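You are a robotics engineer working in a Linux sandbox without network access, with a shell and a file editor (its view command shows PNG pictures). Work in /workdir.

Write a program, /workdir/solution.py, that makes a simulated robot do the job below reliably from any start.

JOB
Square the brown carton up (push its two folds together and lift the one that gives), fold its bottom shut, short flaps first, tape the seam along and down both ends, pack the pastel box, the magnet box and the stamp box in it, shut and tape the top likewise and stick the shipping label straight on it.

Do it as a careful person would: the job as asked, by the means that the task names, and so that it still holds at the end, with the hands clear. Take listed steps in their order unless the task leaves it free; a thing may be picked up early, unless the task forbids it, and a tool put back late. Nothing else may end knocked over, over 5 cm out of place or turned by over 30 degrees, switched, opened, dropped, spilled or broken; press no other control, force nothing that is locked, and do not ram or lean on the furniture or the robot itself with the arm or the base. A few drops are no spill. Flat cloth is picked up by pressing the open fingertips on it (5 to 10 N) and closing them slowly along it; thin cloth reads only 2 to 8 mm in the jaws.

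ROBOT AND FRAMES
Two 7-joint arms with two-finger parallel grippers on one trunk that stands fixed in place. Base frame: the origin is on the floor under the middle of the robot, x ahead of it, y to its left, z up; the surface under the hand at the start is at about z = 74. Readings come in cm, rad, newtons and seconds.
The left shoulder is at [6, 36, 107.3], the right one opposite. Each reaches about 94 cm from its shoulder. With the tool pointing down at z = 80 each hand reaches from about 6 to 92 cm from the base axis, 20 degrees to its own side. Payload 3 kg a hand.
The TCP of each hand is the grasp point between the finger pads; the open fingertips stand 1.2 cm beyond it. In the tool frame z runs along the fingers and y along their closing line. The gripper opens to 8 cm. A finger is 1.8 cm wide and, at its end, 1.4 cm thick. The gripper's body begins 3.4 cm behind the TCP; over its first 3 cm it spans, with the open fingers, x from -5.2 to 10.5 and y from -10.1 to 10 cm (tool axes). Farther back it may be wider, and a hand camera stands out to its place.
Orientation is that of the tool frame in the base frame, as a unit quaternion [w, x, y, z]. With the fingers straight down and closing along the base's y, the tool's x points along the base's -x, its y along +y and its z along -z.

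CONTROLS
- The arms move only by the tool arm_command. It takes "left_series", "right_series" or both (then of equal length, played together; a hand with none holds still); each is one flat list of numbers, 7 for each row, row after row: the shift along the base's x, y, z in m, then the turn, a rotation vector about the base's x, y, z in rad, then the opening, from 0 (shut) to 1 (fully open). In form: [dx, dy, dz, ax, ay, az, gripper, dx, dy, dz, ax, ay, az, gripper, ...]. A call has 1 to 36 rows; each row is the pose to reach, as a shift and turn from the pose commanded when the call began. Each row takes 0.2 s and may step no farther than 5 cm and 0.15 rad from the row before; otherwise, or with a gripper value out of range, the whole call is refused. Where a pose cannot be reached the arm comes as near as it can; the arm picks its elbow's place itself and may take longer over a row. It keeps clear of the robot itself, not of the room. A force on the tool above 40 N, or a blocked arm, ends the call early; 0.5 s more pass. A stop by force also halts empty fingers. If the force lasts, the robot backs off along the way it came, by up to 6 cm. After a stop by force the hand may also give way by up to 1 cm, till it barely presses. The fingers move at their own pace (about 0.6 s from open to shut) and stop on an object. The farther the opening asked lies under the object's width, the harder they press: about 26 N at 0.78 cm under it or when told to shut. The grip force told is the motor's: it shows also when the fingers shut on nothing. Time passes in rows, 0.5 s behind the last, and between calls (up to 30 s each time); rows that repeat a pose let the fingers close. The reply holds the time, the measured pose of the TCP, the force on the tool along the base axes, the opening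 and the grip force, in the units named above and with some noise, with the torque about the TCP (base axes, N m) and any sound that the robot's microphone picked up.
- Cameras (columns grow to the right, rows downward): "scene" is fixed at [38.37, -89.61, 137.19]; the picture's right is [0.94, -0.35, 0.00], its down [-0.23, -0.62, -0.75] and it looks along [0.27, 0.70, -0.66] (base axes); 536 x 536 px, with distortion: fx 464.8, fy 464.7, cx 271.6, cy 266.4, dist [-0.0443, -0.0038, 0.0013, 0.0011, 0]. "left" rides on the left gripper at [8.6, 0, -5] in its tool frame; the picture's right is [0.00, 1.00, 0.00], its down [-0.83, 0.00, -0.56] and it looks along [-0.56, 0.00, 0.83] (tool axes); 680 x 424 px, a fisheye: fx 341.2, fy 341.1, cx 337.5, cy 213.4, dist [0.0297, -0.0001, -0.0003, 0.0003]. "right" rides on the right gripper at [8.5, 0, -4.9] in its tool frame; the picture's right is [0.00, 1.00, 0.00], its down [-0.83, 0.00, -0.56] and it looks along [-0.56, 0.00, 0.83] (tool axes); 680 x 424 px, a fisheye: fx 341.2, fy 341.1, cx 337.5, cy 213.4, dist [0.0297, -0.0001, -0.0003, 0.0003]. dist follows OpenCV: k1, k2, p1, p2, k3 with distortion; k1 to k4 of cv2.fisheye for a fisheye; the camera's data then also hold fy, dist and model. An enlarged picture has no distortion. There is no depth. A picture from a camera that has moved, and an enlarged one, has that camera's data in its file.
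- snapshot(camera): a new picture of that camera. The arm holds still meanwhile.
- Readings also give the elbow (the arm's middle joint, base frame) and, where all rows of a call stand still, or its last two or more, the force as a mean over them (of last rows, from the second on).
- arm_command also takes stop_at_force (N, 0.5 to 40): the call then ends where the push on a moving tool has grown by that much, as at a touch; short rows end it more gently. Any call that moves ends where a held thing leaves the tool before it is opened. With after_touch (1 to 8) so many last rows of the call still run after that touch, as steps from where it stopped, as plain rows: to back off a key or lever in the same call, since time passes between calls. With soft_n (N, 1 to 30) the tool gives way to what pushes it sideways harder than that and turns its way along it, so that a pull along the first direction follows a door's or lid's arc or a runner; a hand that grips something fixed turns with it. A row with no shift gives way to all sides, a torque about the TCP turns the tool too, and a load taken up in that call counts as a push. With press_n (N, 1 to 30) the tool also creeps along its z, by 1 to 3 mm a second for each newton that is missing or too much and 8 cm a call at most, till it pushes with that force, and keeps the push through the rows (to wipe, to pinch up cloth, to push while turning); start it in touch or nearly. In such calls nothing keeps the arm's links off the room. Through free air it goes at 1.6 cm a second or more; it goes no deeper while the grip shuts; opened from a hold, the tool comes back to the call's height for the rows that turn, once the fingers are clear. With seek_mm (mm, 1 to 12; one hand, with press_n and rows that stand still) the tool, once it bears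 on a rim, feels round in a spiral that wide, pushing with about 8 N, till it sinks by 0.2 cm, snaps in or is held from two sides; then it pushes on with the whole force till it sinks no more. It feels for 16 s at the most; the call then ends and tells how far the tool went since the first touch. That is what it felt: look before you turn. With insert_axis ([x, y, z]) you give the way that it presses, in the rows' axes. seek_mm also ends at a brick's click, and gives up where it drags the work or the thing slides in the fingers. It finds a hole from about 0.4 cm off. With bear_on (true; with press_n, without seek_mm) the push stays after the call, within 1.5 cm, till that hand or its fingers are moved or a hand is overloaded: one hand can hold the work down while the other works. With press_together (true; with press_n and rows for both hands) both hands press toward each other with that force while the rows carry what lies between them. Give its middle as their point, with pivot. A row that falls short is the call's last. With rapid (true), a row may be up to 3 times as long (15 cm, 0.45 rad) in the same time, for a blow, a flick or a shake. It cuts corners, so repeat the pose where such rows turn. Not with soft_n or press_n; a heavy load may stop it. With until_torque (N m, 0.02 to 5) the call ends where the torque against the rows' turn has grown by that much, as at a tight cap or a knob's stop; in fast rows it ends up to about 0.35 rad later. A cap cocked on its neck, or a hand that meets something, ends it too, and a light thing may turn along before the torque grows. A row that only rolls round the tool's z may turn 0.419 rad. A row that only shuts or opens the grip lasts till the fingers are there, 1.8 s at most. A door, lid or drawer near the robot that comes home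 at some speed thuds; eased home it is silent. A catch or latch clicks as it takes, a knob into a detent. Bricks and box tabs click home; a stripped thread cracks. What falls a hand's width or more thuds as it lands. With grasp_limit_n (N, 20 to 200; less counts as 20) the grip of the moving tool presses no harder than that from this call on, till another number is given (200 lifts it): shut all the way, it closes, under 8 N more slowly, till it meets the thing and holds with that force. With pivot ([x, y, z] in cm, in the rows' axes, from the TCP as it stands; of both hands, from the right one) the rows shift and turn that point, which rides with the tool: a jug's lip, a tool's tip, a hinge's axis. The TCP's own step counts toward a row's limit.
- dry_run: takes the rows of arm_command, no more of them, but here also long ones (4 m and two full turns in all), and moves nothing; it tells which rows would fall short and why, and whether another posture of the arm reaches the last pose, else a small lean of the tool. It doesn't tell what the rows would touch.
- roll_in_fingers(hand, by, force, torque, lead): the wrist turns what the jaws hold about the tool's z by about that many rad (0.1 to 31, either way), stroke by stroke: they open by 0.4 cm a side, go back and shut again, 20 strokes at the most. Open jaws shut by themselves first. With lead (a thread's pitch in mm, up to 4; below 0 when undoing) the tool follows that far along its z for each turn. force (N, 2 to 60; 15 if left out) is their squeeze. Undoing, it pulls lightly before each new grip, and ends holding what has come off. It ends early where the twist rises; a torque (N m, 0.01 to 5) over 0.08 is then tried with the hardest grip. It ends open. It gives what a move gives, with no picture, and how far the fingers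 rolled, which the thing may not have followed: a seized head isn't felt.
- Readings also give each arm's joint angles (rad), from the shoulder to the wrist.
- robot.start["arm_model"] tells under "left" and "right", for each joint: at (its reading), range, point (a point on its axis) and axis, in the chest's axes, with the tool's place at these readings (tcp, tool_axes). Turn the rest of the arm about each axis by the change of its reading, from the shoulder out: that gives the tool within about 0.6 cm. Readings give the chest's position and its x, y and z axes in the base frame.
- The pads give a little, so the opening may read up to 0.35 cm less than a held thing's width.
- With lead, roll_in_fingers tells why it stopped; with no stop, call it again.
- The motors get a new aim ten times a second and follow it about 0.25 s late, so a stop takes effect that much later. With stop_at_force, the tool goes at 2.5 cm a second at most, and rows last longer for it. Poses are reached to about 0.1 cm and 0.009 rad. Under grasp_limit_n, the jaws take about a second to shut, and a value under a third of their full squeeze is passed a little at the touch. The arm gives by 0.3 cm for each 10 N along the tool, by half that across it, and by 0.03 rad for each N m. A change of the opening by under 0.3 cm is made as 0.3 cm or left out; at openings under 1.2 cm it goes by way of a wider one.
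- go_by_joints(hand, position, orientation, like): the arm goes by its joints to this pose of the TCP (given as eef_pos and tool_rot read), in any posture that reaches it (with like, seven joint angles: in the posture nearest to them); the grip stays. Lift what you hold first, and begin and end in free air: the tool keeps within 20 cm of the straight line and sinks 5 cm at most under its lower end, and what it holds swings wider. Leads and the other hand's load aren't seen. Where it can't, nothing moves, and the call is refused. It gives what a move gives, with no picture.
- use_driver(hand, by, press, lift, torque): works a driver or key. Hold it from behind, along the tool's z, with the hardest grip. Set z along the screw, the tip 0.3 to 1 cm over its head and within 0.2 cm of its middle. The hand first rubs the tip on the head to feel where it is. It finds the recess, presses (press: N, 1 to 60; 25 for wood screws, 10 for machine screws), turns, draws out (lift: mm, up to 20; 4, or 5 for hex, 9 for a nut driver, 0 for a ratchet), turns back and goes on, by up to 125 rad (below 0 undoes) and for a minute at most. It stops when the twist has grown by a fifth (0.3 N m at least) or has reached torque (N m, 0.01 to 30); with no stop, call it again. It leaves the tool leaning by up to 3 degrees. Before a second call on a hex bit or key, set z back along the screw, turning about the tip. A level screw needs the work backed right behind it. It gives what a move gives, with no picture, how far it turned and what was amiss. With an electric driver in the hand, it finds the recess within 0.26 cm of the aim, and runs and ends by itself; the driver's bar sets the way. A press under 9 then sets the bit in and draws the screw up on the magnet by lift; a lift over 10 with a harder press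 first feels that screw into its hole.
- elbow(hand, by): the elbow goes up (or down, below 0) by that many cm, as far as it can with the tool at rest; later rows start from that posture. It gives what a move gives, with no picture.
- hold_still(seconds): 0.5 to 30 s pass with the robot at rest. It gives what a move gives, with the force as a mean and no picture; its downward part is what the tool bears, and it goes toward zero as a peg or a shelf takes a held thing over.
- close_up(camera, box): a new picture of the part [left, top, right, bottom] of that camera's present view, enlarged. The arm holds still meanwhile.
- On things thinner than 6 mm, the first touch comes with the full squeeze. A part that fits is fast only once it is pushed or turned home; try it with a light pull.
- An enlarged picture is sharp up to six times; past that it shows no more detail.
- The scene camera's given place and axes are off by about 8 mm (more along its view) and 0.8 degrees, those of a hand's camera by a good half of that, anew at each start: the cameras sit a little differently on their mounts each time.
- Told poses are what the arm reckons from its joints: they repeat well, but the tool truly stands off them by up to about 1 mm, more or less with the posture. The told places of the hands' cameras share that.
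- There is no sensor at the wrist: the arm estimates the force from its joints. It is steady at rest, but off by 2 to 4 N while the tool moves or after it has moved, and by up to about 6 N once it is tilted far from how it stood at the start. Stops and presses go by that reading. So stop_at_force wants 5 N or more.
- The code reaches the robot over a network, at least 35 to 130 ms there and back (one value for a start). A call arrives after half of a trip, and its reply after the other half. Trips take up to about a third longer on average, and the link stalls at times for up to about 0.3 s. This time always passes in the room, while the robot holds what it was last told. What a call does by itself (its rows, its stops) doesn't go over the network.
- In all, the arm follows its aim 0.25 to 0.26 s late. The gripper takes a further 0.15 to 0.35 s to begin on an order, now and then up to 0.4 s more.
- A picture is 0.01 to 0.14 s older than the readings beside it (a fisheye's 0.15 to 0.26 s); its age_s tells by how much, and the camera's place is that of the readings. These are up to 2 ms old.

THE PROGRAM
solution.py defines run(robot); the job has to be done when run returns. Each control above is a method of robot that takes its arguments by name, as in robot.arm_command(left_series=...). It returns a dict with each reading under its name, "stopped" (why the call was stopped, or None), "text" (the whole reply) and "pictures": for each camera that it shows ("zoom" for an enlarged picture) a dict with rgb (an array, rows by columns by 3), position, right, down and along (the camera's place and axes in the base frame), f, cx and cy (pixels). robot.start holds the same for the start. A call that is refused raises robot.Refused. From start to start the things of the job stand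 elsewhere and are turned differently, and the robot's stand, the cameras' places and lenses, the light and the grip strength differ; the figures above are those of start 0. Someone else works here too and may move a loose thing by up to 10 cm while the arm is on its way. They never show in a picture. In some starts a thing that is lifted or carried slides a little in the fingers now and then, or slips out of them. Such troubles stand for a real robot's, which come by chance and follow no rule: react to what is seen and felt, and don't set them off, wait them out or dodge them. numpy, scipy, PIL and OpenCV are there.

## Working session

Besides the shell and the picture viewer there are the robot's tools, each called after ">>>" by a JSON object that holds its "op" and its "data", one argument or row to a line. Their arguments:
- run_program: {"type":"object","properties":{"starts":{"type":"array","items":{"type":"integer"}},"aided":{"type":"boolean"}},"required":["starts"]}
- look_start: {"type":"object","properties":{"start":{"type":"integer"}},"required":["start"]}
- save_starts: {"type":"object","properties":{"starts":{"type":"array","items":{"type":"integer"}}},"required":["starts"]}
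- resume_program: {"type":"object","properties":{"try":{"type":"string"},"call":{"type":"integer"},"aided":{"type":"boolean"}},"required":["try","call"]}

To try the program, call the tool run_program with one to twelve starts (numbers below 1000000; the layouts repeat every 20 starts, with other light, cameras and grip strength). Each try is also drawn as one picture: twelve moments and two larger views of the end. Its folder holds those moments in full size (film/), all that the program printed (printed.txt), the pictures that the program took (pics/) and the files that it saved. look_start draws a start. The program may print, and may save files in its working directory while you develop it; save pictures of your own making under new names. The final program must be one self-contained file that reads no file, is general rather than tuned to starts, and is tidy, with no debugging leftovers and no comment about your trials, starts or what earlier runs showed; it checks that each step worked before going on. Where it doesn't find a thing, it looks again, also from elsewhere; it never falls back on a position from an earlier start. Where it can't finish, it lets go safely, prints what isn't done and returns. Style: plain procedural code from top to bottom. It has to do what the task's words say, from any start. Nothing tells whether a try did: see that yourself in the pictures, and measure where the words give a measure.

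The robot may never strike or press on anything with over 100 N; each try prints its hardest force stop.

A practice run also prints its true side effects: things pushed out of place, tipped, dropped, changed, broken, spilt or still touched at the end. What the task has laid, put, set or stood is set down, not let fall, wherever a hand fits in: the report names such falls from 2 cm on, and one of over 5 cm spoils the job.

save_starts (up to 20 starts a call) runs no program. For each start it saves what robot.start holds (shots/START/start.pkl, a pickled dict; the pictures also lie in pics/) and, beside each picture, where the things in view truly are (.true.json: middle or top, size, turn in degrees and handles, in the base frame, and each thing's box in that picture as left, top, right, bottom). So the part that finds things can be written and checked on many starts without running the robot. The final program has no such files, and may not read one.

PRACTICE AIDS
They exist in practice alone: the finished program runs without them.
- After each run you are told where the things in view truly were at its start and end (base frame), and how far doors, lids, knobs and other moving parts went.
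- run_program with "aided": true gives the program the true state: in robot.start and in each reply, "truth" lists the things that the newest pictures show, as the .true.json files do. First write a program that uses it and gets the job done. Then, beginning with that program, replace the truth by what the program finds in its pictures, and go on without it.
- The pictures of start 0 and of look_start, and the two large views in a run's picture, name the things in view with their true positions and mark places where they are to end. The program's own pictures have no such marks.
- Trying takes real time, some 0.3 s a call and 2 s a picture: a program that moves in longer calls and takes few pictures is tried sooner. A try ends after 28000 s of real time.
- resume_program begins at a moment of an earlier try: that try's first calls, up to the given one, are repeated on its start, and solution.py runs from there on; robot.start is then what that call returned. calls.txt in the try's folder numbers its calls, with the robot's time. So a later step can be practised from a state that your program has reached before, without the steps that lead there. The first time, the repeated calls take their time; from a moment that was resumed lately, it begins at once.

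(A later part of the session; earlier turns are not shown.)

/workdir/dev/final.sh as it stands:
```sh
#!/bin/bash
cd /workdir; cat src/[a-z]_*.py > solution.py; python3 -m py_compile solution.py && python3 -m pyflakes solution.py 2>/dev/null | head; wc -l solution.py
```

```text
truly, at the start (base frame, cm): brown carton middle [42.2, -21.8, 74.2], turned -7.0 degrees; pastel box middle [36.4, 0.9, 75.3], turned -51.0 degrees; brown carton inside top [41.6, -26.3, 81.8], turned -7.0 degrees; magnet box middle [47.5, 17.6, 75.6], turned 38.0 degrees; stamp box middle [50.7, 4.5, 75.8], turned -24.0 degrees; shipping label middle [60.1, 10.9, 81.5], turned -96.0 degrees; brown carton back bottom flap middle [56.0, -32.5, 75.1], turned to 0.0 degrees (shut 90.0, open 0.0); brown carton front bottom flap middle [41.1, -30.6, 74.2], turned to 0.0 degrees (shut 90.0, open 0.0); brown carton left bottom flap middle [37.7, -29.8, 74.8], turned to 0.0 degrees (shut 90.0, open 0.0); brown carton right bottom flap middle [59.5, -32.5, 74.4], turned to -0.0 degrees (shut 90.0, open 0.0); brown carton back wall middle [57.1, -23.7, 75.1], turned to 178.0 degrees (shut 90.0, open 0.0); red tape gun middle [47.9, -55.6, 76.9], turned 10.0 degrees; brown carton left wall middle [38.7, -21.4, 74.8], turned to 2.0 degrees (shut 90.0, open 0.0); brown carton back top flap middle [58.2, -14.9, 75.1], turned to 0.0 degrees (shut 90.0, open 0.0); carton leaflet middle [77.9, -30.8, 87.3], turned -95.0 degrees; brown carton left top flap middle [39.8, -13.0, 74.8], turned to 0.0 degrees (shut 90.0, open 0.0)
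truly, at the end (base frame, cm): brown carton middle [53.6, -16.1, 79.2], turned 0.0 degrees; shipping label middle [53.5, -20.7, 84.5], turned -90.0 degrees; brown carton front top flap middle [53.6, -19.9, 84.3], turned to 90.7 degrees (shut 90.0, open 0.0); brown carton back top flap middle [53.6, -27.7, 84.3], turned to 90.4 degrees (shut 90.0, open 0.0); brown carton back wall middle [53.6, -31.5, 79.2], turned to 90.3 degrees (shut 90.0, open 0.0); brown carton left top flap middle [46.2, -23.7, 83.5], turned to 96.5 degrees (shut 90.0, open 0.0); red tape gun middle [48.1, -55.7, 76.9], turned 10.0 degrees; brown carton right top flap middle [61.0, -23.8, 83.6], turned to 95.2 degrees (shut 90.0, open 0.0); label feeder middle [62.7, 10.7, 77.7], turned -96.0 degrees; brown carton left wall middle [42.4, -23.8, 79.2], turned to 89.7 degrees (shut 90.0, open 0.0); brown carton right wall middle [64.8, -23.9, 79.2], turned to 89.7 degrees (shut 90.0, open 0.0); carton leaflet middle [77.9, -30.8, 87.3], turned -95.0 degrees
truly, parts that move: brown carton back bottom flap turns from 90 (shut) to 0 (open) degrees: 0 at the start, -1.9 to 90.7 on the way, 90 at the end; brown carton front bottom flap turns from 90 (shut) to 0 (open) degrees: 0 at the start, 0 to 90.7 on the way, 90 at the end; brown carton left bottom flap turns from 90 (shut) to 0 (open) degrees: 0 at the start, -0.3 to 159.7 on the way, 91.6 at the end; brown carton right bottom flap turns from 90 (shut) to 0 (open) degrees: -0 at the start, -0.9 to 162.1 on the way, 93 at the end; brown carton back wall turns from 90 (shut) to 0 (open) degrees: 178 at the start, 70.7 to 178 on the way, 90.3 at the end; brown carton left wall turns from 90 (shut) to 0 (open) degrees: 2 at the start, 2 to 109.3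 on the way, 89.7 at the end; brown carton back top flap turns from 90 (shut) to 0 (open) degrees: 0 at the start, -123.3 to 90.8 on the way, 90.4 at the end; brown carton left top flap turns from 90 (shut) to 0 (open) degrees: 0 at the start, -36.3 to 162.5 on the way, 96.5 at the end
== end at call 692 t=1112

start 418: the program ran to its end; ended at 1081 s after 667 calls; force stops 0; side effects: none; picture: runs/099_start418/film.png
truly, at the start (base frame, cm): brown carton middle [51.7, -7.2, 74.2], turned -95.0 degrees; pastel box middle [47.6, 14.7, 75.3], turned -78.0 degrees; brown carton inside top [47.2, -6.8, 81.8], turned -95.0 degrees; magnet box middle [58.6, 22.7, 75.6], turned 5.0 degrees; stamp box middle [68.0, 6.3, 75.8], turned 104.0 degrees; shipping label middle [72.7, 21.8, 81.5], turned -55.0 degrees; brown carton back top flap middle [59.3, -22.8, 75.1], turned to 0.0 degrees (shut 90.0, open 0.0); brown carton back wall middle [50.4, -22.1, 75.1], turned to 178.0 degrees (shut 90.0, open 0.0); brown carton front top flap middle [60.5, -7.9, 74.2], turned to 0.0 degrees (shut 90.0, open 0.0); brown carton back bottom flap middle [41.6, -21.4, 75.1], turned to 0.0 degrees (shut 90.0, open 0.0); brown carton left top flap middle [60.4, -4.4, 74.8], turned to 0.0 degrees (shut 90.0, open 0.0); brown carton left wall middle [51.9, -3.7, 74.8], turned to 2.0 degrees (shut 90.0, open 0.0); label feeder middle [74.8, 23.3, 77.7], turned -55.0 degrees; red tape gun middle [57.9, -45.6, 76.9], turned 10.0 degrees; brown carton front bottom flap middle [42.8, -6.4, 74.2], turned to 0.0 degrees (shut 90.0, open 0.0); brown carton left bottom flap middle [43.5, -3.0, 74.8], turned to 0.0 degrees (shut 90.0, open 0.0)
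truly, at the end (base frame, cm): brown carton middle [57.5, -14.2, 79.2], turned 0.0 degrees; shipping label middle [57.6, -18.6, 84.5], turned -89.0 degrees; brown carton front top flap middle [57.5, -18.0, 84.3], turned to 90.5 degrees (shut 90.0, open 0.0); brown carton back top flap middle [57.8, -25.8, 84.3], turned to 90.4 degrees (shut 90.0, open 0.0); red tape gun middle [58.1, -45.3, 76.9], turned 10.0 degrees; brown carton back wall middle [57.9, -29.6, 79.2], turned to 91.3 degrees (shut 90.0, open 0.0); brown carton left top flap middle [50.3, -21.9, 83.6], turned to 94.2 degrees (shut 90.0, open 0.0); brown carton right top flap middle [65.1, -21.9, 83.5], turned to 96.2 degrees (shut 90.0, open 0.0); brown carton left wall middle [46.5, -22.0, 79.2], turned to 88.7 degrees (shut 90.0, open 0.0); brown carton right wall middle [68.9, -21.9, 79.2], turned to 88.7 degrees (shut 90.0, open 0.0); label feeder middle [74.8, 23.3, 77.7], turned -55.0 degrees
truly, parts that move: brown carton back top flap turns from 90 (shut) to 0 (open) degrees: 0 at the start, -122.7 to 90.6 on the way, 90.4 at the end; brown carton back wall turns from 90 (shut) to 0 (open) degrees: 178 at the start, 70.8 to 178 on the way, 91.3 at the end; brown carton front top flap turns from 90 (shut) to 0 (open) degrees: 0 at the start, -124.4 to 90.5 on the way, 90.5 at the end; brown carton back bottom flap turns from 90 (shut) to 0 (open) degrees: 0 at the start, -1.9 to 90.6 on the way, 90 at the end; brown carton left top flap turns from 90 (shut) to 0 (open) degrees: 0 at the start, -36.3 to 159 on the way, 94.2 at the end; brown carton left wall turns from 90 (shut) to 0 (open) degrees: 2 at the start, 2 to 109.2 on the way, 88.7 at the end; brown carton front bottom flap turns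 from 90 (shut) to 0 (open) degrees: 0 at the start, 0 to 90.6 on the way, 90 at the end; brown carton left bottom flap turns from 90 (shut) to 0 (open) degrees: 0 at the start, -1.2 to 158.8 on the way, 91.1 at the end
== end at call 666 t=1081

start 419: the program ran to its end; ended at 1198 s after 746 calls; force stops 0; side effects: none; picture: runs/099_start419/film.png
truly, at the start (base frame, cm): brown carton middle [58.3, -21.6, 74.2], turned -52.0 degrees; pastel box middle [58.0, 13.3, 75.3], turned -16.0 degrees; brown carton inside top [54.8, -24.4, 81.8], turned -52.0 degrees; magnet box middle [53.3, -1.8, 75.6], turned 17.0 degrees; stamp box middle [80.0, -11.5, 75.8], turned 124.0 degrees; shipping label middle [77.4, 8.9, 81.5], turned -97.0 degrees; label feeder middle [79.9, 8.5, 77.7], turned -97.0 degrees; brown carton back bottom flap middle [60.5, -38.9, 75.1], turned to 0.0 degrees (shut 90.0, open 0.0); brown carton front bottom flap middle [51.3, -27.1, 74.2], turned to 0.0 degrees (shut 90.0, open 0.0); brown carton left bottom flap middle [49.4, -24.1, 74.8], turned to 0.0 degrees (shut 90.0, open 0.0); brown carton back wall middle [67.5, -33.5, 75.1], turned to 178.0 degrees (shut 90.0, open 0.0); brown carton right bottom flap middle [62.9, -41.5, 74.4], turned to -0.0 degrees (shut 90.0, open 0.0); brown carton left wall middle [56.2, -18.9, 74.8], turned to 2.0 degrees (shut 90.0, open 0.0); brown carton right wall middle [69.7, -36.3, 74.4], turned to 2.0 degrees (shut 90.0, open 0.0); brown carton left top flap middle [62.9, -13.7, 74.8], turned to 0.0 degrees (shut 90.0, open 0.0); brown carton back top flap middle [74.5, -28.0, 75.1], turned to 0.0 degrees (shut 90.0, open 0.0)
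truly, at the end (base frame, cm): brown carton middle [55.8, -16.3, 79.2], turned 0.0 degrees; shipping label middle [55.6, -20.6, 84.5], turned -90.0 degrees; brown carton back top flap middle [56.0, -27.9, 84.3], turned to 90.3 degrees (shut 90.0, open 0.0); brown carton front top flap middle [55.8, -20.1, 84.3], turned to 90.5 degrees (shut 90.0, open 0.0); brown carton back wall middle [56.0, -31.7, 79.2], turned to 91.1 degrees (shut 90.0, open 0.0); brown carton left top flap middle [48.5, -23.9, 83.5], turned to 95.5 degrees (shut 90.0, open 0.0); brown carton right top flap middle [63.3, -24.1, 83.6], turned to 95.1 degrees (shut 90.0, open 0.0); brown carton left wall middle [44.7, -24.0, 79.2], turned to 88.9 degrees (shut 90.0, open 0.0); red tape gun middle [63.0, -60.3, 76.9], turned 9.0 degrees; brown carton right wall middle [67.1, -24.0, 79.2], turned to 88.9 degrees (shut 90.0, open 0.0); label feeder middle [79.9, 8.6, 77.7], turned -97.0 degrees
truly, parts that move: brown carton back bottom flap turns from 90 (shut) to 0 (open) degrees: 0 at the start, -2 to 90.7 on the way, 90 at the end; brown carton front bottom flap turns from 90 (shut) to 0 (open) degrees: 0 at the start, -0.2 to 90.5 on the way, 90 at the end; brown carton left bottom flap turns from 90 (shut) to 0 (open) degrees: 0 at the start, -1.5 to 158.8 on the way, 91 at the end; brown carton back wall turns from 90 (shut) to 0 (open) degrees: 178 at the start, 71.1 to 178 on the way, 91.1 at the end; brown carton right bottom flap turns from 90 (shut) to 0 (open) degrees: -0 at the start, -0.4 to 162.2 on the way, 92.6 at the end; brown carton left wall turns from 90 (shut) to 0 (open) degrees: 2 at the start, 2 to 108.9 on the way, 88.9 at the end; brown carton right wall turns from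 90 (shut) to 0 (open) degrees: 2 at the start, 2 to 108.9 on the way, 88.9 at the end; brown carton left top flap turns from 90 (shut) to 0 (open) degrees: 0 at the start, -36.2 to 161 on the way, 95.5 at the end
== end at call 746 t=1198
```

```bash
cd /workdir; for r in runs/099*; do echo "== $r: $(grep handle_width $r/log.txt | awk '{printf "%s ", $NF}') | tape $(grep tape_shows $r/log.txt | awk '{printf "%s", substr($NF,1,1)}') | inside $(grep shows_inside $r/log.txt | awk '{printf "%s", substr($NF,1,1)}') | hangs $(grep label_hangs $r/log.txt | awk '{printf "%s ", $NF}')"; grep -i "SLID [rms]\|NOT FOUND\|stopped\|thud\|left the\|blocked" $r/log.txt | grep -v "as much as\|asked" | cut -c1-170 | head -8; done
```

```text
== runs/099_start313: 113 119 113 129  | tape TTTTTT | inside TTT | hangs 0.85 0.00 
   #170 SLID red tape g [-4.3,1.7,1.3]>[-4.0,2.1,1.4] yaw 27.0 tilt 91
   #172 SLID red tape g [-4.0,2.1,1.4]>[-4.4,1.8,1.4] yaw 27.0 tilt 91
   #194 SLID red tape g [-4.4,1.8,1.4]>[-4.6,1.5,1.4] yaw 20.0 tilt 91
   #202 SLID red tape g [-4.6,1.5,1.4]>[-4.8,1.8,1.4] yaw 10.0 tilt 0
   #496 SLID red tape g [-4.3,1.7,1.2]>[-4.1,2.1,1.4] yaw 34.0 tilt 92
   #500 SLID red tape g [-4.1,2.1,1.4]>[-4.4,1.7,1.4] yaw 39.0 tilt 92
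   #526 SLID red tape g [-4.4,1.7,1.4]>[-4.6,1.4,1.4] yaw 24.0 tilt 91
   #528 SLID red tape g [-4.6,1.4,1.4]>[-4.5,1.7,1.5] yaw 23.0 tilt 91
== runs/099_start401: 147 239 294 238  | tape TTTTTT | inside TTT | hangs 0.89 0.00 
   #497 SLID red tape g [-4.5,1.8,1.3]>[-4.3,2.2,1.3] yaw 21.0 tilt 90
   #499 SLID red tape g [-4.3,2.2,1.3]>[-4.7,1.7,1.4] yaw 22.0 tilt 90
== runs/099_start403: 247 260 254 266 251  | tape TTTTTT | inside TTT | hangs 0.86 0.00 
   #188 SLID red tape g [-4.4,1.7,1.2]>[-4.3,2.1,1.2] yaw 15.0 tilt 90
   #190 SLID red tape g [-4.3,2.1,1.2]>[-4.5,1.8,1.2] yaw 11.0 tilt 89
   #551 SLID red tape g [-4.4,1.7,1.3]>[-4.3,2.1,1.3] yaw 20.0 tilt 90
   #556 SLID red tape g [-4.3,2.1,1.3]>[-4.6,1.8,1.3] yaw 19.0 tilt 90
   #583 SLID red tape g [-4.6,1.8,1.3]>[-4.7,1.5,1.3] yaw 19.0 tilt 90
   #586 arm_co R[48.5,-57.8,95.8]F[-1,0,1]w0.0 heard: thud | stopped in row 20 (right hand): the held thing left the tool; the commanded pose is now the measured one
== runs/099_start405: 272 282 266 272  | tape TTTTTT | inside TTT | hangs 0.82 0.00 
== runs/099_start406: 221 271 195 282  | tape TTTTTT | inside TTT | hangs 0.88 0.00 
   #181 SLID red tape g [-4.5,1.7,1.3]>[-4.4,2.1,1.5] yaw 32.0 tilt 92
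   #185 SLID red tape g [-4.4,2.1,1.5]>[-4.3,2.5,1.4] yaw 23.0 tilt 90
   #186 SLID red tape g [-4.3,2.5,1.4]>[-4.8,1.8,1.4] yaw 28.0 tilt 91
   #212 SLID red tape g [-4.8,1.8,1.4]>[-4.7,1.7,1.9] yaw 11.0 tilt 6
   #213 SLID red tape g [-4.7,1.7,1.9]>[-4.9,1.8,1.5] yaw 11.0 tilt 0
   #480 SLID red tape g [-4.6,1.8,1.4]>[-4.6,1.7,1.7] yaw 54.0 tilt 93
   #485 SLID red tape g [-4.6,1.7,1.7]>[-4.5,2.1,1.6] yaw 40.0 tilt 93
   #487 SLID red tape g [-4.5,2.1,1.6]>[-4.4,2.4,1.5] yaw 36.0 tilt 92
== runs/099_start408: 364 365 366 366  | tape TTTTTT | inside TTT | hangs 0.89 0.01 
== runs/099_start409: 126 146 125 136  | tape TTTTTT | inside TTT | hangs 0.85 0.00 
   #185 SLID red tape g [-4.4,1.7,1.2]>[-4.3,2.0,1.4] yaw 28.0 tilt 91
   #188 SLID red tape g [-4.3,2.0,1.4]>[-4.6,1.7,1.4] yaw 32.0 tilt 91
   #214 SLID red tape g [-4.6,1.7,1.4]>[-4.8,1.3,1.3] yaw 18.0 tilt 91
   #216 SLID red tape g [-4.8,1.3,1.3]>[-4.8,1.7,1.4] yaw 19.0 tilt 90
   #218 SLID red tape g [-4.8,1.7,1.4]>[-4.7,1.7,1.7] yaw 11.0 tilt 5
   #220 SLID red tape g [-4.7,1.7,1.7]>[-5.0,1.7,1.3] yaw 11.0 tilt 0
   #513 SLID red tape g [-4.4,1.8,1.3]>[-4.3,2.1,1.4] yaw 33.0 tilt 91
   #515 SLID red tape g [-4.3,2.1,1.4]>[-4.6,1.7,1.5] yaw 36.0 tilt 91
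== runs/099_start410: 290 321 222 253  | tape TTTTTT | inside TTT | hangs 0.82 0.00 
== runs/099_start415: 282 389 248 389  | tape TTTTTT | inside TTT | hangs 0.81 0.00 
   #180 SLID red tape g [-4.3,1.6,1.3]>[-4.2,2.0,1.5] yaw 34.0 tilt 92
   #183 SLID red tape g [-4.2,2.0,1.5]>[-4.1,2.4,1.3] yaw 24.0 tilt 91
   #186 SLID red tape g [-4.1,2.4,1.3]>[-4.6,1.7,1.4] yaw 24.0 tilt 91
   #213 SLID red tape g [-4.6,1.7,1.4]>[-4.8,1.4,1.3] yaw 15.0 tilt 89
   #215 SLID red tape g [-4.8,1.4,1.3]>[-4.7,1.7,1.3] yaw 16.0 tilt 89
   #216 SLID red tape g [-4.7,1.7,1.3]>[-4.7,1.7,1.9] yaw 10.0 tilt 6
   #217 SLID red tape g [-4.7,1.7,1.9]>[-4.9,1.7,1.5] yaw 10.0 tilt 0
   #512 SLID red tape g [-4.2,1.7,1.3]>[-4.1,2.0,1.4] yaw 37.0 tilt 92
== runs/099_start416: 195 276 245 296  | tape TTTTTT | inside TTT | hangs 0.86 0.00 
== runs/099_start418: 343 347 351 347  | tape TTTTTT | inside TTT | hangs 0.81 0.00 
   #216 SLID red tape g [-4.4,1.8,1.3]>[-4.2,2.1,1.3] yaw 18.0 tilt 90
   #218 SLID red tape g [-4.2,2.1,1.3]>[-4.6,1.7,1.3] yaw 16.0 tilt 90
   #524 SLID red tape g [-4.3,1.6,1.2]>[-4.2,2.1,1.2] yaw 26.0 tilt 91
   #529 SLID red tape g [-4.2,2.1,1.2]>[-4.6,1.8,1.3] yaw 27.0 tilt 91
== runs/099_start419: 202 316 315 312  | tape TTTTTT | inside TTT | hangs 0.85 0.00 
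```

View /workdir/runs/099_start419/film.png

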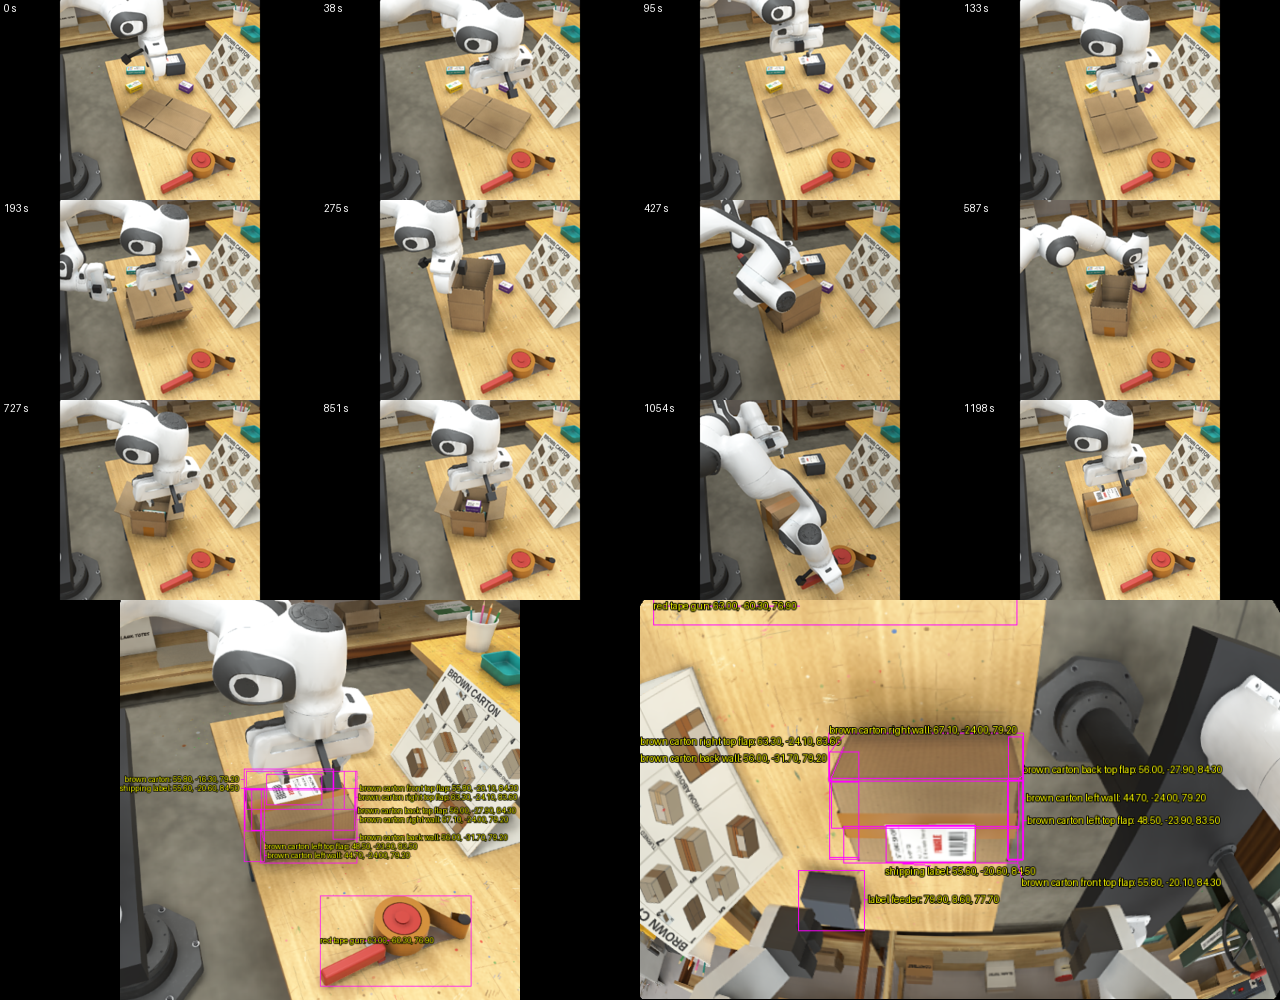

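```bash
cd /workdir; cp -r src src_bak_099; dev/final.sh; grep -n -i "truth\|pickle\|open(\|debug\|TODO\|start [0-9]\|trial" solution.py; cp solution.py dev/final_100.py; awk 'length>150' solution.py | wc -l
```

```text
1900 solution.py
0
```

>>> {"op": "run_program", "data": {
  "starts": [500,502,504,507,511,512,513,514,517,519,521,523]
}}

```text
start 500: the program ran to its end; ended at 1277 s after 753 calls; force stops 0; side effects: none; picture: runs/100_start500/film.png
truly, at the start (base frame, cm): brown carton middle [61.0, -26.5, 74.2], turned -90.0 degrees; pastel box middle [48.6, -7.0, 75.3], turned 79.0 degrees; brown carton inside top [56.5, -26.5, 81.8], turned -90.0 degrees; magnet box middle [56.2, 10.5, 75.6], turned -86.0 degrees; stamp box middle [58.4, -8.4, 75.8], turned 36.0 degrees; shipping label middle [72.0, 2.5, 81.5], turned -90.0 degrees; label feeder middle [74.6, 2.5, 77.7], turned -90.0 degrees; brown carton back bottom flap middle [52.1, -41.5, 75.1], turned to 0.0 degrees (shut 90.0, open 0.0); brown carton front bottom flap middle [52.1, -26.5, 74.2], turned to 0.0 degrees (shut 90.0, open 0.0); brown carton left bottom flap middle [52.5, -23.0, 74.8], turned to 0.0 degrees (shut 90.0, open 0.0); brown carton right bottom flap middle [52.5, -45.0, 74.4], turned to -0.0 degrees (shut 90.0, open 0.0); brown carton back wall middle [61.0, -41.5, 75.1], turned to 178.0 degrees (shut 90.0, open 0.0); brown carton left wall middle [61.0, -23.0, 74.8], turned to 2.0 degrees (shut 90.0, open 0.0); brown carton right wall middle [61.0, -45.0, 74.4], turned to 2.0 degrees (shut 90.0, open 0.0)
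truly, at the end (base frame, cm): brown carton middle [55.3, -18.0, 79.2], turned 0.0 degrees; shipping label middle [55.4, -22.4, 84.5], turned -89.0 degrees; brown carton front top flap middle [55.3, -21.8, 84.3], turned to 90.5 degrees (shut 90.0, open 0.0); brown carton back top flap middle [55.6, -29.6, 84.3], turned to 90.3 degrees (shut 90.0, open 0.0); brown carton back wall middle [55.6, -33.4, 79.2], turned to 91.1 degrees (shut 90.0, open 0.0); brown carton left top flap middle [48.1, -25.6, 83.6], turned to 95.4 degrees (shut 90.0, open 0.0); brown carton right top flap middle [62.9, -25.8, 83.6], turned to 94.5 degrees (shut 90.0, open 0.0); brown carton left wall middle [44.3, -25.7, 79.2], turned to 88.9 degrees (shut 90.0, open 0.0); brown carton right wall middle [66.7, -25.7, 79.2], turned to 88.9 degrees (shut 90.0, open 0.0); red tape gun middle [63.1, -65.6, 76.9], turned 10.0 degrees; label feeder middle [74.6, 2.5, 77.7], turned -90.0 degrees
truly, parts that move: brown carton back bottom flap turns from 90 (shut) to 0 (open) degrees: 0 at the start, -2 to 90.6 on the way, 90 at the end; brown carton front bottom flap turns from 90 (shut) to 0 (open) degrees: 0 at the start, -0.2 to 90.6 on the way, 90 at the end; brown carton left bottom flap turns from 90 (shut) to 0 (open) degrees: 0 at the start, -1.4 to 160.6 on the way, 92.1 at the end; brown carton right bottom flap turns from 90 (shut) to 0 (open) degrees: -0 at the start, -0.1 to 160.9 on the way, 92 at the end; brown carton back wall turns from 90 (shut) to 0 (open) degrees: 178 at the start, 70.8 to 178 on the way, 91.1 at the end; brown carton left wall turns from 90 (shut) to 0 (open) degrees: 2 at the start, 2 to 109.2 on the way, 88.9 at the end; brown carton right wall turns from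 90 (shut) to 0 (open) degrees: 2 at the start, 2 to 109.2 on the way, 88.9 at the end; brown carton back top flap turns from 90 (shut) to 0 (open) degrees: 0 at the start, -121.9 to 90.6 on the way, 90.3 at the end
The carton is packed, taped and labelled.

start 502: the program ran to its end; ended at 1191 s after 711 calls; force stops 1, the hardest at 40 N; side effects: none; picture: runs/100_start502/film.png
truly, at the start (base frame, cm): brown carton middle [66.5, -19.9, 74.2], turned -98.0 degrees; pastel box middle [56.4, 0.9, 75.3], turned -178.0 degrees; brown carton inside top [62.1, -19.2, 81.8], turned -98.0 degrees; magnet box middle [54.5, 11.5, 75.6], turned 116.0 degrees; stamp box middle [80.7, -0.2, 75.8], turned 51.0 degrees; shipping label middle [78.7, 15.3, 81.5], turned -106.0 degrees; brown carton back bottom flap middle [55.5, -33.4, 75.1], turned to 0.0 degrees (shut 90.0, open 0.0); brown carton right bottom flap middle [55.4, -36.9, 74.4], turned to -0.0 degrees (shut 90.0, open 0.0); label feeder middle [81.2, 14.5, 77.7], turned -106.0 degrees; brown carton back wall middle [64.3, -34.7, 75.1], turned to 178.0 degrees (shut 90.0, open 0.0); brown carton right wall middle [63.8, -38.2, 74.4], turned to 2.0 degrees (shut 90.0, open 0.0); brown carton front bottom flap middle [57.7, -18.6, 74.2], turned to 0.0 degrees (shut 90.0, open 0.0); brown carton left bottom flap middle [58.6, -15.2, 74.8], turned to 0.0 degrees (shut 90.0, open 0.0); brown carton back top flap middle [73.1, -36.0, 75.1], turned to 0.0 degrees (shut 90.0, open 0.0); brown carton left wall middle [67.0, -16.4, 74.8], turned to 2.0 degrees (shut 90.0, open 0.0); brown carton right top flap middle [72.2, -39.4, 74.4], turned to -0.0 degrees (shut 90.0, open 0.0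)
truly, at the end (base frame, cm): brown carton middle [60.8, -15.0, 79.2], turned 0.0 degrees; shipping label middle [60.8, -19.4, 84.5], turned -90.0 degrees; brown carton back top flap middle [61.0, -26.6, 84.3], turned to 90.3 degrees (shut 90.0, open 0.0); brown carton front top flap middle [60.8, -18.8, 84.3], turned to 90.5 degrees (shut 90.0, open 0.0); brown carton back wall middle [61.0, -30.4, 79.2], turned to 91.1 degrees (shut 90.0, open 0.0); brown carton left top flap middle [53.5, -22.6, 83.5], turned to 95.6 degrees (shut 90.0, open 0.0); brown carton right top flap middle [68.3, -22.8, 83.6], turned to 94.6 degrees (shut 90.0, open 0.0); red tape gun middle [68.0, -55.7, 76.9], turned 10.0 degrees; brown carton left wall middle [49.7, -22.7, 79.2], turned to 88.9 degrees (shut 90.0, open 0.0); brown carton right wall middle [72.1, -22.8, 79.2], turned to 88.9 degrees (shut 90.0, open 0.0); label feeder middle [81.1, 14.6, 77.7], turned -106.0 degrees
truly, parts that move: brown carton back bottom flap turns from 90 (shut) to 0 (open) degrees: 0 at the start, -2.1 to 90.6 on the way, 90 at the end; brown carton right bottom flap turns from 90 (shut) to 0 (open) degrees: -0 at the start, -0.3 to 162.2 on the way, 92.6 at the end; brown carton back wall turns from 90 (shut) to 0 (open) degrees: 178 at the start, 71.5 to 178 on the way, 91.1 at the end; brown carton right wall turns from 90 (shut) to 0 (open) degrees: 2 at the start, 2 to 108.5 on the way, 88.9 at the end; brown carton front bottom flap turns from 90 (shut) to 0 (open) degrees: 0 at the start, -0.1 to 90.6 on the way, 90 at the end; brown carton left bottom flap turns from 90 (shut) to 0 (open) degrees: 0 at the start, -1.2 to 160.1 on the way, 91.7 at the end; brown carton back top flap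 turns from 90 (shut) to 0 (open) degrees: 0 at the start, -122.5 to 90.6 on the way, 90.3 at the end; brown carton left wall turns from 90 (shut) to 0 (open) degrees: 2 at the start, 2 to 108.5 on the way, 88.9 at the end
The carton is packed, taped and labelled.

start 504: the program ran to its end; ended at 1162 s after 685 calls; force stops 1, the hardest at 40 N; side effects: none; picture: runs/100_start504/film.png
truly, at the start (base frame, cm): brown carton middle [50.3, -26.0, 74.2], turned -95.0 degrees; pastel box middle [39.7, 5.7, 75.3], turned 102.0 degrees; brown carton inside top [45.9, -25.6, 81.8], turned -95.0 degrees; magnet box middle [49.2, 4.9, 75.6], turned 59.0 degrees; stamp box middle [53.9, -6.0, 75.8], turned -112.0 degrees; shipping label middle [66.7, 3.5, 81.5], turned -85.0 degrees; label feeder middle [69.2, 3.7, 77.7], turned -85.0 degrees; brown carton back wall middle [49.0, -40.9, 75.1], turned to 178.0 degrees (shut 90.0, open 0.0); brown carton back top flap middle [57.8, -41.7, 75.1], turned to 0.0 degrees (shut 90.0, open 0.0); brown carton right wall middle [48.7, -44.5, 74.4], turned to 2.0 degrees (shut 90.0, open 0.0); brown carton back bottom flap middle [40.1, -40.2, 75.1], turned to 0.0 degrees (shut 90.0, open 0.0); red tape gun middle [52.9, -60.6, 76.9], turned 10.0 degrees; brown carton right bottom flap middle [40.2, -43.7, 74.4], turned to -0.0 degrees (shut 90.0, open 0.0); brown carton left bottom flap middle [42.1, -21.8, 74.8], turned to 0.0 degrees (shut 90.0, open 0.0); brown carton left wall middle [50.6, -22.5, 74.8], turned to 2.0 degrees (shut 90.0, open 0.0); brown carton front top flap middle [59.1, -26.8, 74.2], turned to 0.0 degrees (shut 90.0, open 0.0)
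truly, at the end (base frame, cm): brown carton middle [55.7, -17.0, 79.2], turned 0.0 degrees; shipping label middle [55.9, -21.5, 84.5], turned -90.0 degrees; brown carton front top flap middle [55.7, -20.9, 84.3], turned to 90.4 degrees (shut 90.0, open 0.0); brown carton back top flap middle [56.4, -28.6, 84.3], turned to 90.1 degrees (shut 90.0, open 0.0); brown carton back wall middle [56.4, -32.4, 79.2], turned to 92.5 degrees (shut 90.0, open 0.0); brown carton left top flap middle [48.7, -24.6, 83.5], turned to 96.7 degrees (shut 90.0, open 0.0); brown carton right top flap middle [63.4, -24.8, 83.7], turned to 93.9 degrees (shut 90.0, open 0.0); red tape gun middle [53.2, -60.7, 76.9], turned 10.0 degrees; label feeder middle [69.2, 3.7, 77.7], turned -85.0 degrees; brown carton left wall middle [44.9, -24.8, 79.2], turned to 87.5 degrees (shut 90.0, open 0.0); brown carton right wall middle [67.2, -24.7, 79.2], turned to 87.5 degrees (shut 90.0, open 0.0)
truly, parts that move: brown carton back wall turns from 90 (shut) to 0 (open) degrees: 178 at the start, 71.1 to 178 on the way, 92.5 at the end; brown carton back top flap turns from 90 (shut) to 0 (open) degrees: 0 at the start, -122.8 to 90.4 on the way, 90.1 at the end; brown carton right wall turns from 90 (shut) to 0 (open) degrees: 2 at the start, 2 to 108.9 on the way, 87.5 at the end; brown carton back bottom flap turns from 90 (shut) to 0 (open) degrees: 0 at the start, -2 to 90.5 on the way, 90 at the end; brown carton right bottom flap turns from 90 (shut) to 0 (open) degrees: -0 at the start, -0.7 to 163.3 on the way, 93.4 at the end; brown carton left bottom flap turns from 90 (shut) to 0 (open) degrees: 0 at the start, -1.1 to 159.1 on the way, 91 at the end; brown carton left wall turns from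 90 (shut) to 0 (open) degrees: 2 at the start, 2 to 108.9 on the way, 87.5 at the end; brown carton front top flap turns from 90 (shut) to 0 (open) degrees: 0 at the start, -123.4 to 90.5 on the way, 90.4 at the end
The carton is packed, taped and labelled.

start 507: the program ran to its end; ended at 1121 s after 705 calls; force stops 0; side effects: none; picture: runs/100_start507/film.png
truly, at the start (base frame, cm): brown carton middle [57.1, -17.6, 74.2], turned -83.0 degrees; pastel box middle [62.3, -0.2, 75.3], turned -12.0 degrees; brown carton inside top [52.7, -18.1, 81.8], turned -83.0 degrees; magnet box middle [58.1, 22.9, 75.6], turned 68.0 degrees; stamp box middle [50.0, 12.1, 75.8], turned -159.0 degrees; shipping label middle [73.7, 6.7, 81.5], turned -95.0 degrees; brown carton back wall middle [59.0, -32.4, 75.1], turned to 178.0 degrees (shut 90.0, open 0.0); brown carton back bottom flap middle [50.2, -33.5, 75.1], turned to 0.0 degrees (shut 90.0, open 0.0); brown carton right wall middle [59.4, -36.0, 74.4], turned to 2.0 degrees (shut 90.0, open 0.0); brown carton right bottom flap middle [51.0, -37.0, 74.4], turned to -0.0 degrees (shut 90.0, open 0.0); brown carton back top flap middle [67.8, -31.4, 75.1], turned to 0.0 degrees (shut 90.0, open 0.0); brown carton right top flap middle [67.9, -34.9, 74.4], turned to -0.0 degrees (shut 90.0, open 0.0); brown carton front bottom flap middle [48.3, -18.7, 74.2], turned to 0.0 degrees (shut 90.0, open 0.0); brown carton left wall middle [56.7, -14.1, 74.8], turned to 2.0 degrees (shut 90.0, open 0.0); brown carton left bottom flap middle [48.3, -15.1, 74.8], turned to 0.0 degrees (shut 90.0, open 0.0); brown carton front top flap middle [66.0, -16.5, 74.2], turned to 0.0 degrees (shut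 90.0, open 0.0)
truly, at the end (base frame, cm): brown carton middle [56.9, -14.9, 79.2], turned 0.0 degrees; shipping label middle [57.0, -19.5, 84.5], turned -90.0 degrees; brown carton front top flap middle [56.9, -18.7, 84.3], turned to 90.5 degrees (shut 90.0, open 0.0); brown carton back top flap middle [57.1, -26.5, 84.3], turned to 90.4 degrees (shut 90.0, open 0.0); brown carton back wall middle [57.1, -30.3, 79.2], turned to 91.0 degrees (shut 90.0, open 0.0); brown carton left top flap middle [49.6, -22.5, 83.6], turned to 94.9 degrees (shut 90.0, open 0.0); brown carton right top flap middle [64.3, -22.7, 83.6], turned to 95.0 degrees (shut 90.0, open 0.0); red tape gun middle [63.0, -55.6, 76.9], turned 10.0 degrees; brown carton left wall middle [45.8, -22.6, 79.2], turned to 89.0 degrees (shut 90.0, open 0.0); brown carton back bottom flap middle [57.1, -26.5, 74.2], turned to 90.0 degrees (shut 90.0, open 0.0); brown carton right wall middle [68.1, -22.6, 79.2], turned to 89.0 degrees (shut 90.0, open 0.0); label feeder middle [76.4, 6.5, 77.7], turned -94.0 degrees
truly, parts that move: brown carton back wall turns from 90 (shut) to 0 (open) degrees: 178 at the start, 70.9 to 178 on the way, 91 at the end; brown carton back bottom flap turns from 90 (shut) to 0 (open) degrees: 0 at the start, -2 to 90.7 on the way, 90 at the end; brown carton right wall turns from 90 (shut) to 0 (open) degrees: 2 at the start, 2 to 109.1 on the way, 89 at the end; brown carton right bottom flap turns from 90 (shut) to 0 (open) degrees: -0 at the start, -0.7 to 161.4 on the way, 92.4 at the end; brown carton back top flap turns from 90 (shut) to 0 (open) degrees: 0 at the start, -122.5 to 90.7 on the way, 90.4 at the end; brown carton right top flap turns from 90 (shut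) to 0 (open) degrees: -0 at the start, -35.6 to 160.2 on the way, 95 at the end; brown carton front bottom flap turns from 90 (shut) to 0 (open) degrees: 0 at the start, 0 to 90.7 on the way, 90 at the end; brown carton left wall turns from 90 (shut) to 0 (open) degrees: 2 at the start, 2 to 109.1 on the way, 89 at the end
The carton is packed, taped and labelled.

start 511: the program ran to its end; ended at 1033 s after 630 calls; force stops 0; side effects: none; picture: runs/100_start511/film.png
truly, at the start (base frame, cm): brown carton middle [44.5, -14.1, 74.2], turned -85.0 degrees; pastel box middle [34.7, 15.0, 75.3], turned -73.0 degrees; brown carton inside top [40.0, -14.5, 81.8], turned -85.0 degrees; magnet box middle [44.2, 8.7, 75.6], turned -115.0 degrees; stamp box middle [67.4, 9.9, 75.8], turned 20.0 degrees; shipping label middle [54.9, 23.4, 81.5], turned -70.0 degrees; label feeder middle [57.3, 24.3, 77.7], turned -70.0 degrees; carton leaflet middle [76.4, -29.4, 87.3], turned -87.0 degrees; brown carton back top flap middle [54.6, -28.3, 75.1], turned to 0.0 degrees (shut 90.0, open 0.0); brown carton right top flap middle [54.5, -31.8, 74.4], turned to -0.0 degrees (shut 90.0, open 0.0); brown carton back wall middle [45.7, -29.0, 75.1], turned to 178.0 degrees (shut 90.0, open 0.0); brown carton right wall middle [46.0, -32.6, 74.4], turned to 2.0 degrees (shut 90.0, open 0.0); red tape gun middle [47.9, -50.6, 76.9], turned 10.0 degrees; brown carton front top flap middle [53.3, -13.4, 74.2], turned to 0.0 degrees (shut 90.0, open 0.0); brown carton back bottom flap middle [36.9, -29.8, 75.1], turned to 0.0 degrees (shut 90.0, open 0.0); brown carton right bottom flap middle [37.6, -33.2, 74.4], turned to -0.0 degrees (shut 90.0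, open 0.0)
truly, at the end (base frame, cm): brown carton middle [51.0, -14.9, 79.2], turned 0.0 degrees; shipping label middle [51.0, -19.3, 84.5], turned -89.0 degrees; brown carton front top flap middle [51.0, -18.7, 84.3], turned to 90.6 degrees (shut 90.0, open 0.0); brown carton back top flap middle [51.3, -26.4, 84.3], turned to 90.3 degrees (shut 90.0, open 0.0); brown carton back wall middle [51.3, -30.2, 79.2], turned to 91.4 degrees (shut 90.0, open 0.0); red tape gun middle [48.4, -50.4, 76.9], turned 10.0 degrees; brown carton left top flap middle [43.8, -22.5, 83.5], turned to 96.5 degrees (shut 90.0, open 0.0); brown carton right top flap middle [58.5, -22.6, 83.6], turned to 94.7 degrees (shut 90.0, open 0.0); brown carton left wall middle [40.0, -22.6, 79.2], turned to 88.6 degrees (shut 90.0, open 0.0); brown carton right wall middle [62.4, -22.6, 79.2], turned to 88.6 degrees (shut 90.0, open 0.0); carton leaflet middle [76.4, -29.4, 87.3], turned -87.0 degrees; label feeder middle [57.3, 24.3, 77.7], turned -70.0 degrees
truly, parts that move: brown carton back top flap turns from 90 (shut) to 0 (open) degrees: 0 at the start, -123.5 to 90.7 on the way, 90.3 at the end; brown carton right top flap turns from 90 (shut) to 0 (open) degrees: -0 at the start, -35.9 to 159.7 on the way, 94.7 at the end; brown carton back wall turns from 90 (shut) to 0 (open) degrees: 178 at the start, 70.9 to 178 on the way, 91.4 at the end; brown carton right wall turns from 90 (shut) to 0 (open) degrees: 2 at the start, 2 to 109.1 on the way, 88.6 at the end; brown carton front top flap turns from 90 (shut) to 0 (open) degrees: 0 at the start, -125.5 to 90.6 on the way, 90.6 at the end; brown carton back bottom flap turns from 90 (shut) to 0 (open) degrees: 0 at the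 start, -1.9 to 90.6 on the way, 90 at the end; brown carton right bottom flap turns from 90 (shut) to 0 (open) degrees: -0 at the start, -1 to 161.4 on the way, 92.1 at the end; brown carton left top flap turns from 90 (shut) to 0 (open) degrees: 0 at the start, -36.7 to 162.7 on the way, 96.5 at the end
The carton is packed, taped and labelled.

start 512: the program ran to its end; ended at 1152 s after 724 calls; force stops 1, the hardest at 40 N; side effects: none; picture: runs/100_start512/film.png
truly, at the start (base frame, cm): brown carton middle [45.3, -21.1, 74.2], turned -91.0 degrees; pastel box middle [35.9, 8.7, 75.3], turned -77.0 degrees; brown carton inside top [40.8, -21.0, 81.8], turned -91.0 degrees; magnet box middle [46.0, -1.3, 75.6], turned 80.0 degrees; stamp box middle [59.0, -2.4, 75.8], turned 85.0 degrees; shipping label middle [51.2, 12.8, 81.5], turned -90.0 degrees; label feeder middle [53.8, 12.8, 77.7], turned -90.0 degrees; brown carton back top flap middle [53.8, -36.3, 75.1], turned to 0.0 degrees (shut 90.0, open 0.0); brown carton back wall middle [44.9, -36.1, 75.1], turned to 178.0 degrees (shut 90.0, open 0.0); brown carton right top flap middle [53.4, -39.8, 74.4], turned to -0.0 degrees (shut 90.0, open 0.0); brown carton right wall middle [44.9, -39.6, 74.4], turned to 2.0 degrees (shut 90.0, open 0.0); brown carton back bottom flap middle [36.1, -35.9, 75.1], turned to 0.0 degrees (shut 90.0, open 0.0); brown carton right bottom flap middle [36.4, -39.4, 74.4], turned to -0.0 degrees (shut 90.0, open 0.0); red tape gun middle [47.9, -60.6, 76.9], turned 10.0 degrees; brown carton front top flap middle [54.1, -21.3, 74.2], turned to 0.0 degrees (shut 90.0, open 0.0); brown carton left top flap middle [53.8, -17.8, 74.8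], turned to 0.0 degrees (shut 90.0, open 0.0)
truly, at the end (base frame, cm): brown carton middle [49.4, -18.7, 79.2], turned -2.0 degrees; shipping label middle [49.2, -23.1, 84.5], turned -92.0 degrees; brown carton back top flap middle [49.1, -30.2, 84.3], turned to 90.5 degrees (shut 90.0, open 0.0); brown carton front top flap middle [49.3, -22.5, 84.3], turned to 90.7 degrees (shut 90.0, open 0.0); brown carton back wall middle [49.0, -34.1, 79.2], turned to 90.2 degrees (shut 90.0, open 0.0); brown carton left top flap middle [41.8, -26.1, 83.5], turned to 96.2 degrees (shut 90.0, open 0.0); brown carton right top flap middle [56.6, -26.6, 83.5], turned to 96.2 degrees (shut 90.0, open 0.0); red tape gun middle [48.5, -60.3, 76.9], turned 10.0 degrees; label feeder middle [53.7, 12.8, 77.7], turned -90.0 degrees; brown carton left wall middle [38.0, -26.0, 79.2], turned to 89.8 degrees (shut 90.0, open 0.0); brown carton right wall middle [60.4, -26.7, 79.2], turned to 89.8 degrees (shut 90.0, open 0.0); carton leaflet middle [77.4, -24.2, 87.3], turned -92.0 degrees
truly, parts that move: brown carton back top flap turns from 90 (shut) to 0 (open) degrees: 0 at the start, -123.6 to 90.8 on the way, 90.5 at the end; brown carton back wall turns from 90 (shut) to 0 (open) degrees: 178 at the start, 70.9 to 178 on the way, 90.2 at the end; brown carton right top flap turns from 90 (shut) to 0 (open) degrees: -0 at the start, -35.7 to 162.2 on the way, 96.2 at the end; brown carton right wall turns from 90 (shut) to 0 (open) degrees: 2 at the start, 2 to 109.1 on the way, 89.8 at the end; brown carton back bottom flap turns from 90 (shut) to 0 (open) degrees: 0 at the start, -1.9 to 90.8 on the way, 90 at the end; brown carton right bottom flap turns from 90 (shut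) to 0 (open) degrees: -0 at the start, -1.5 to 161.9 on the way, 92.7 at the end; brown carton front top flap turns from 90 (shut) to 0 (open) degrees: 0 at the start, -124.4 to 90.7 on the way, 90.7 at the end; brown carton left top flap turns from 90 (shut) to 0 (open) degrees: 0 at the start, -36.8 to 159.7 on the way, 96.2 at the end
The carton is packed, taped and labelled.

start 513: the program ran to its end; ended at 1107 s after 706 calls; force stops 0; side effects: none; picture: runs/100_start513/film.png
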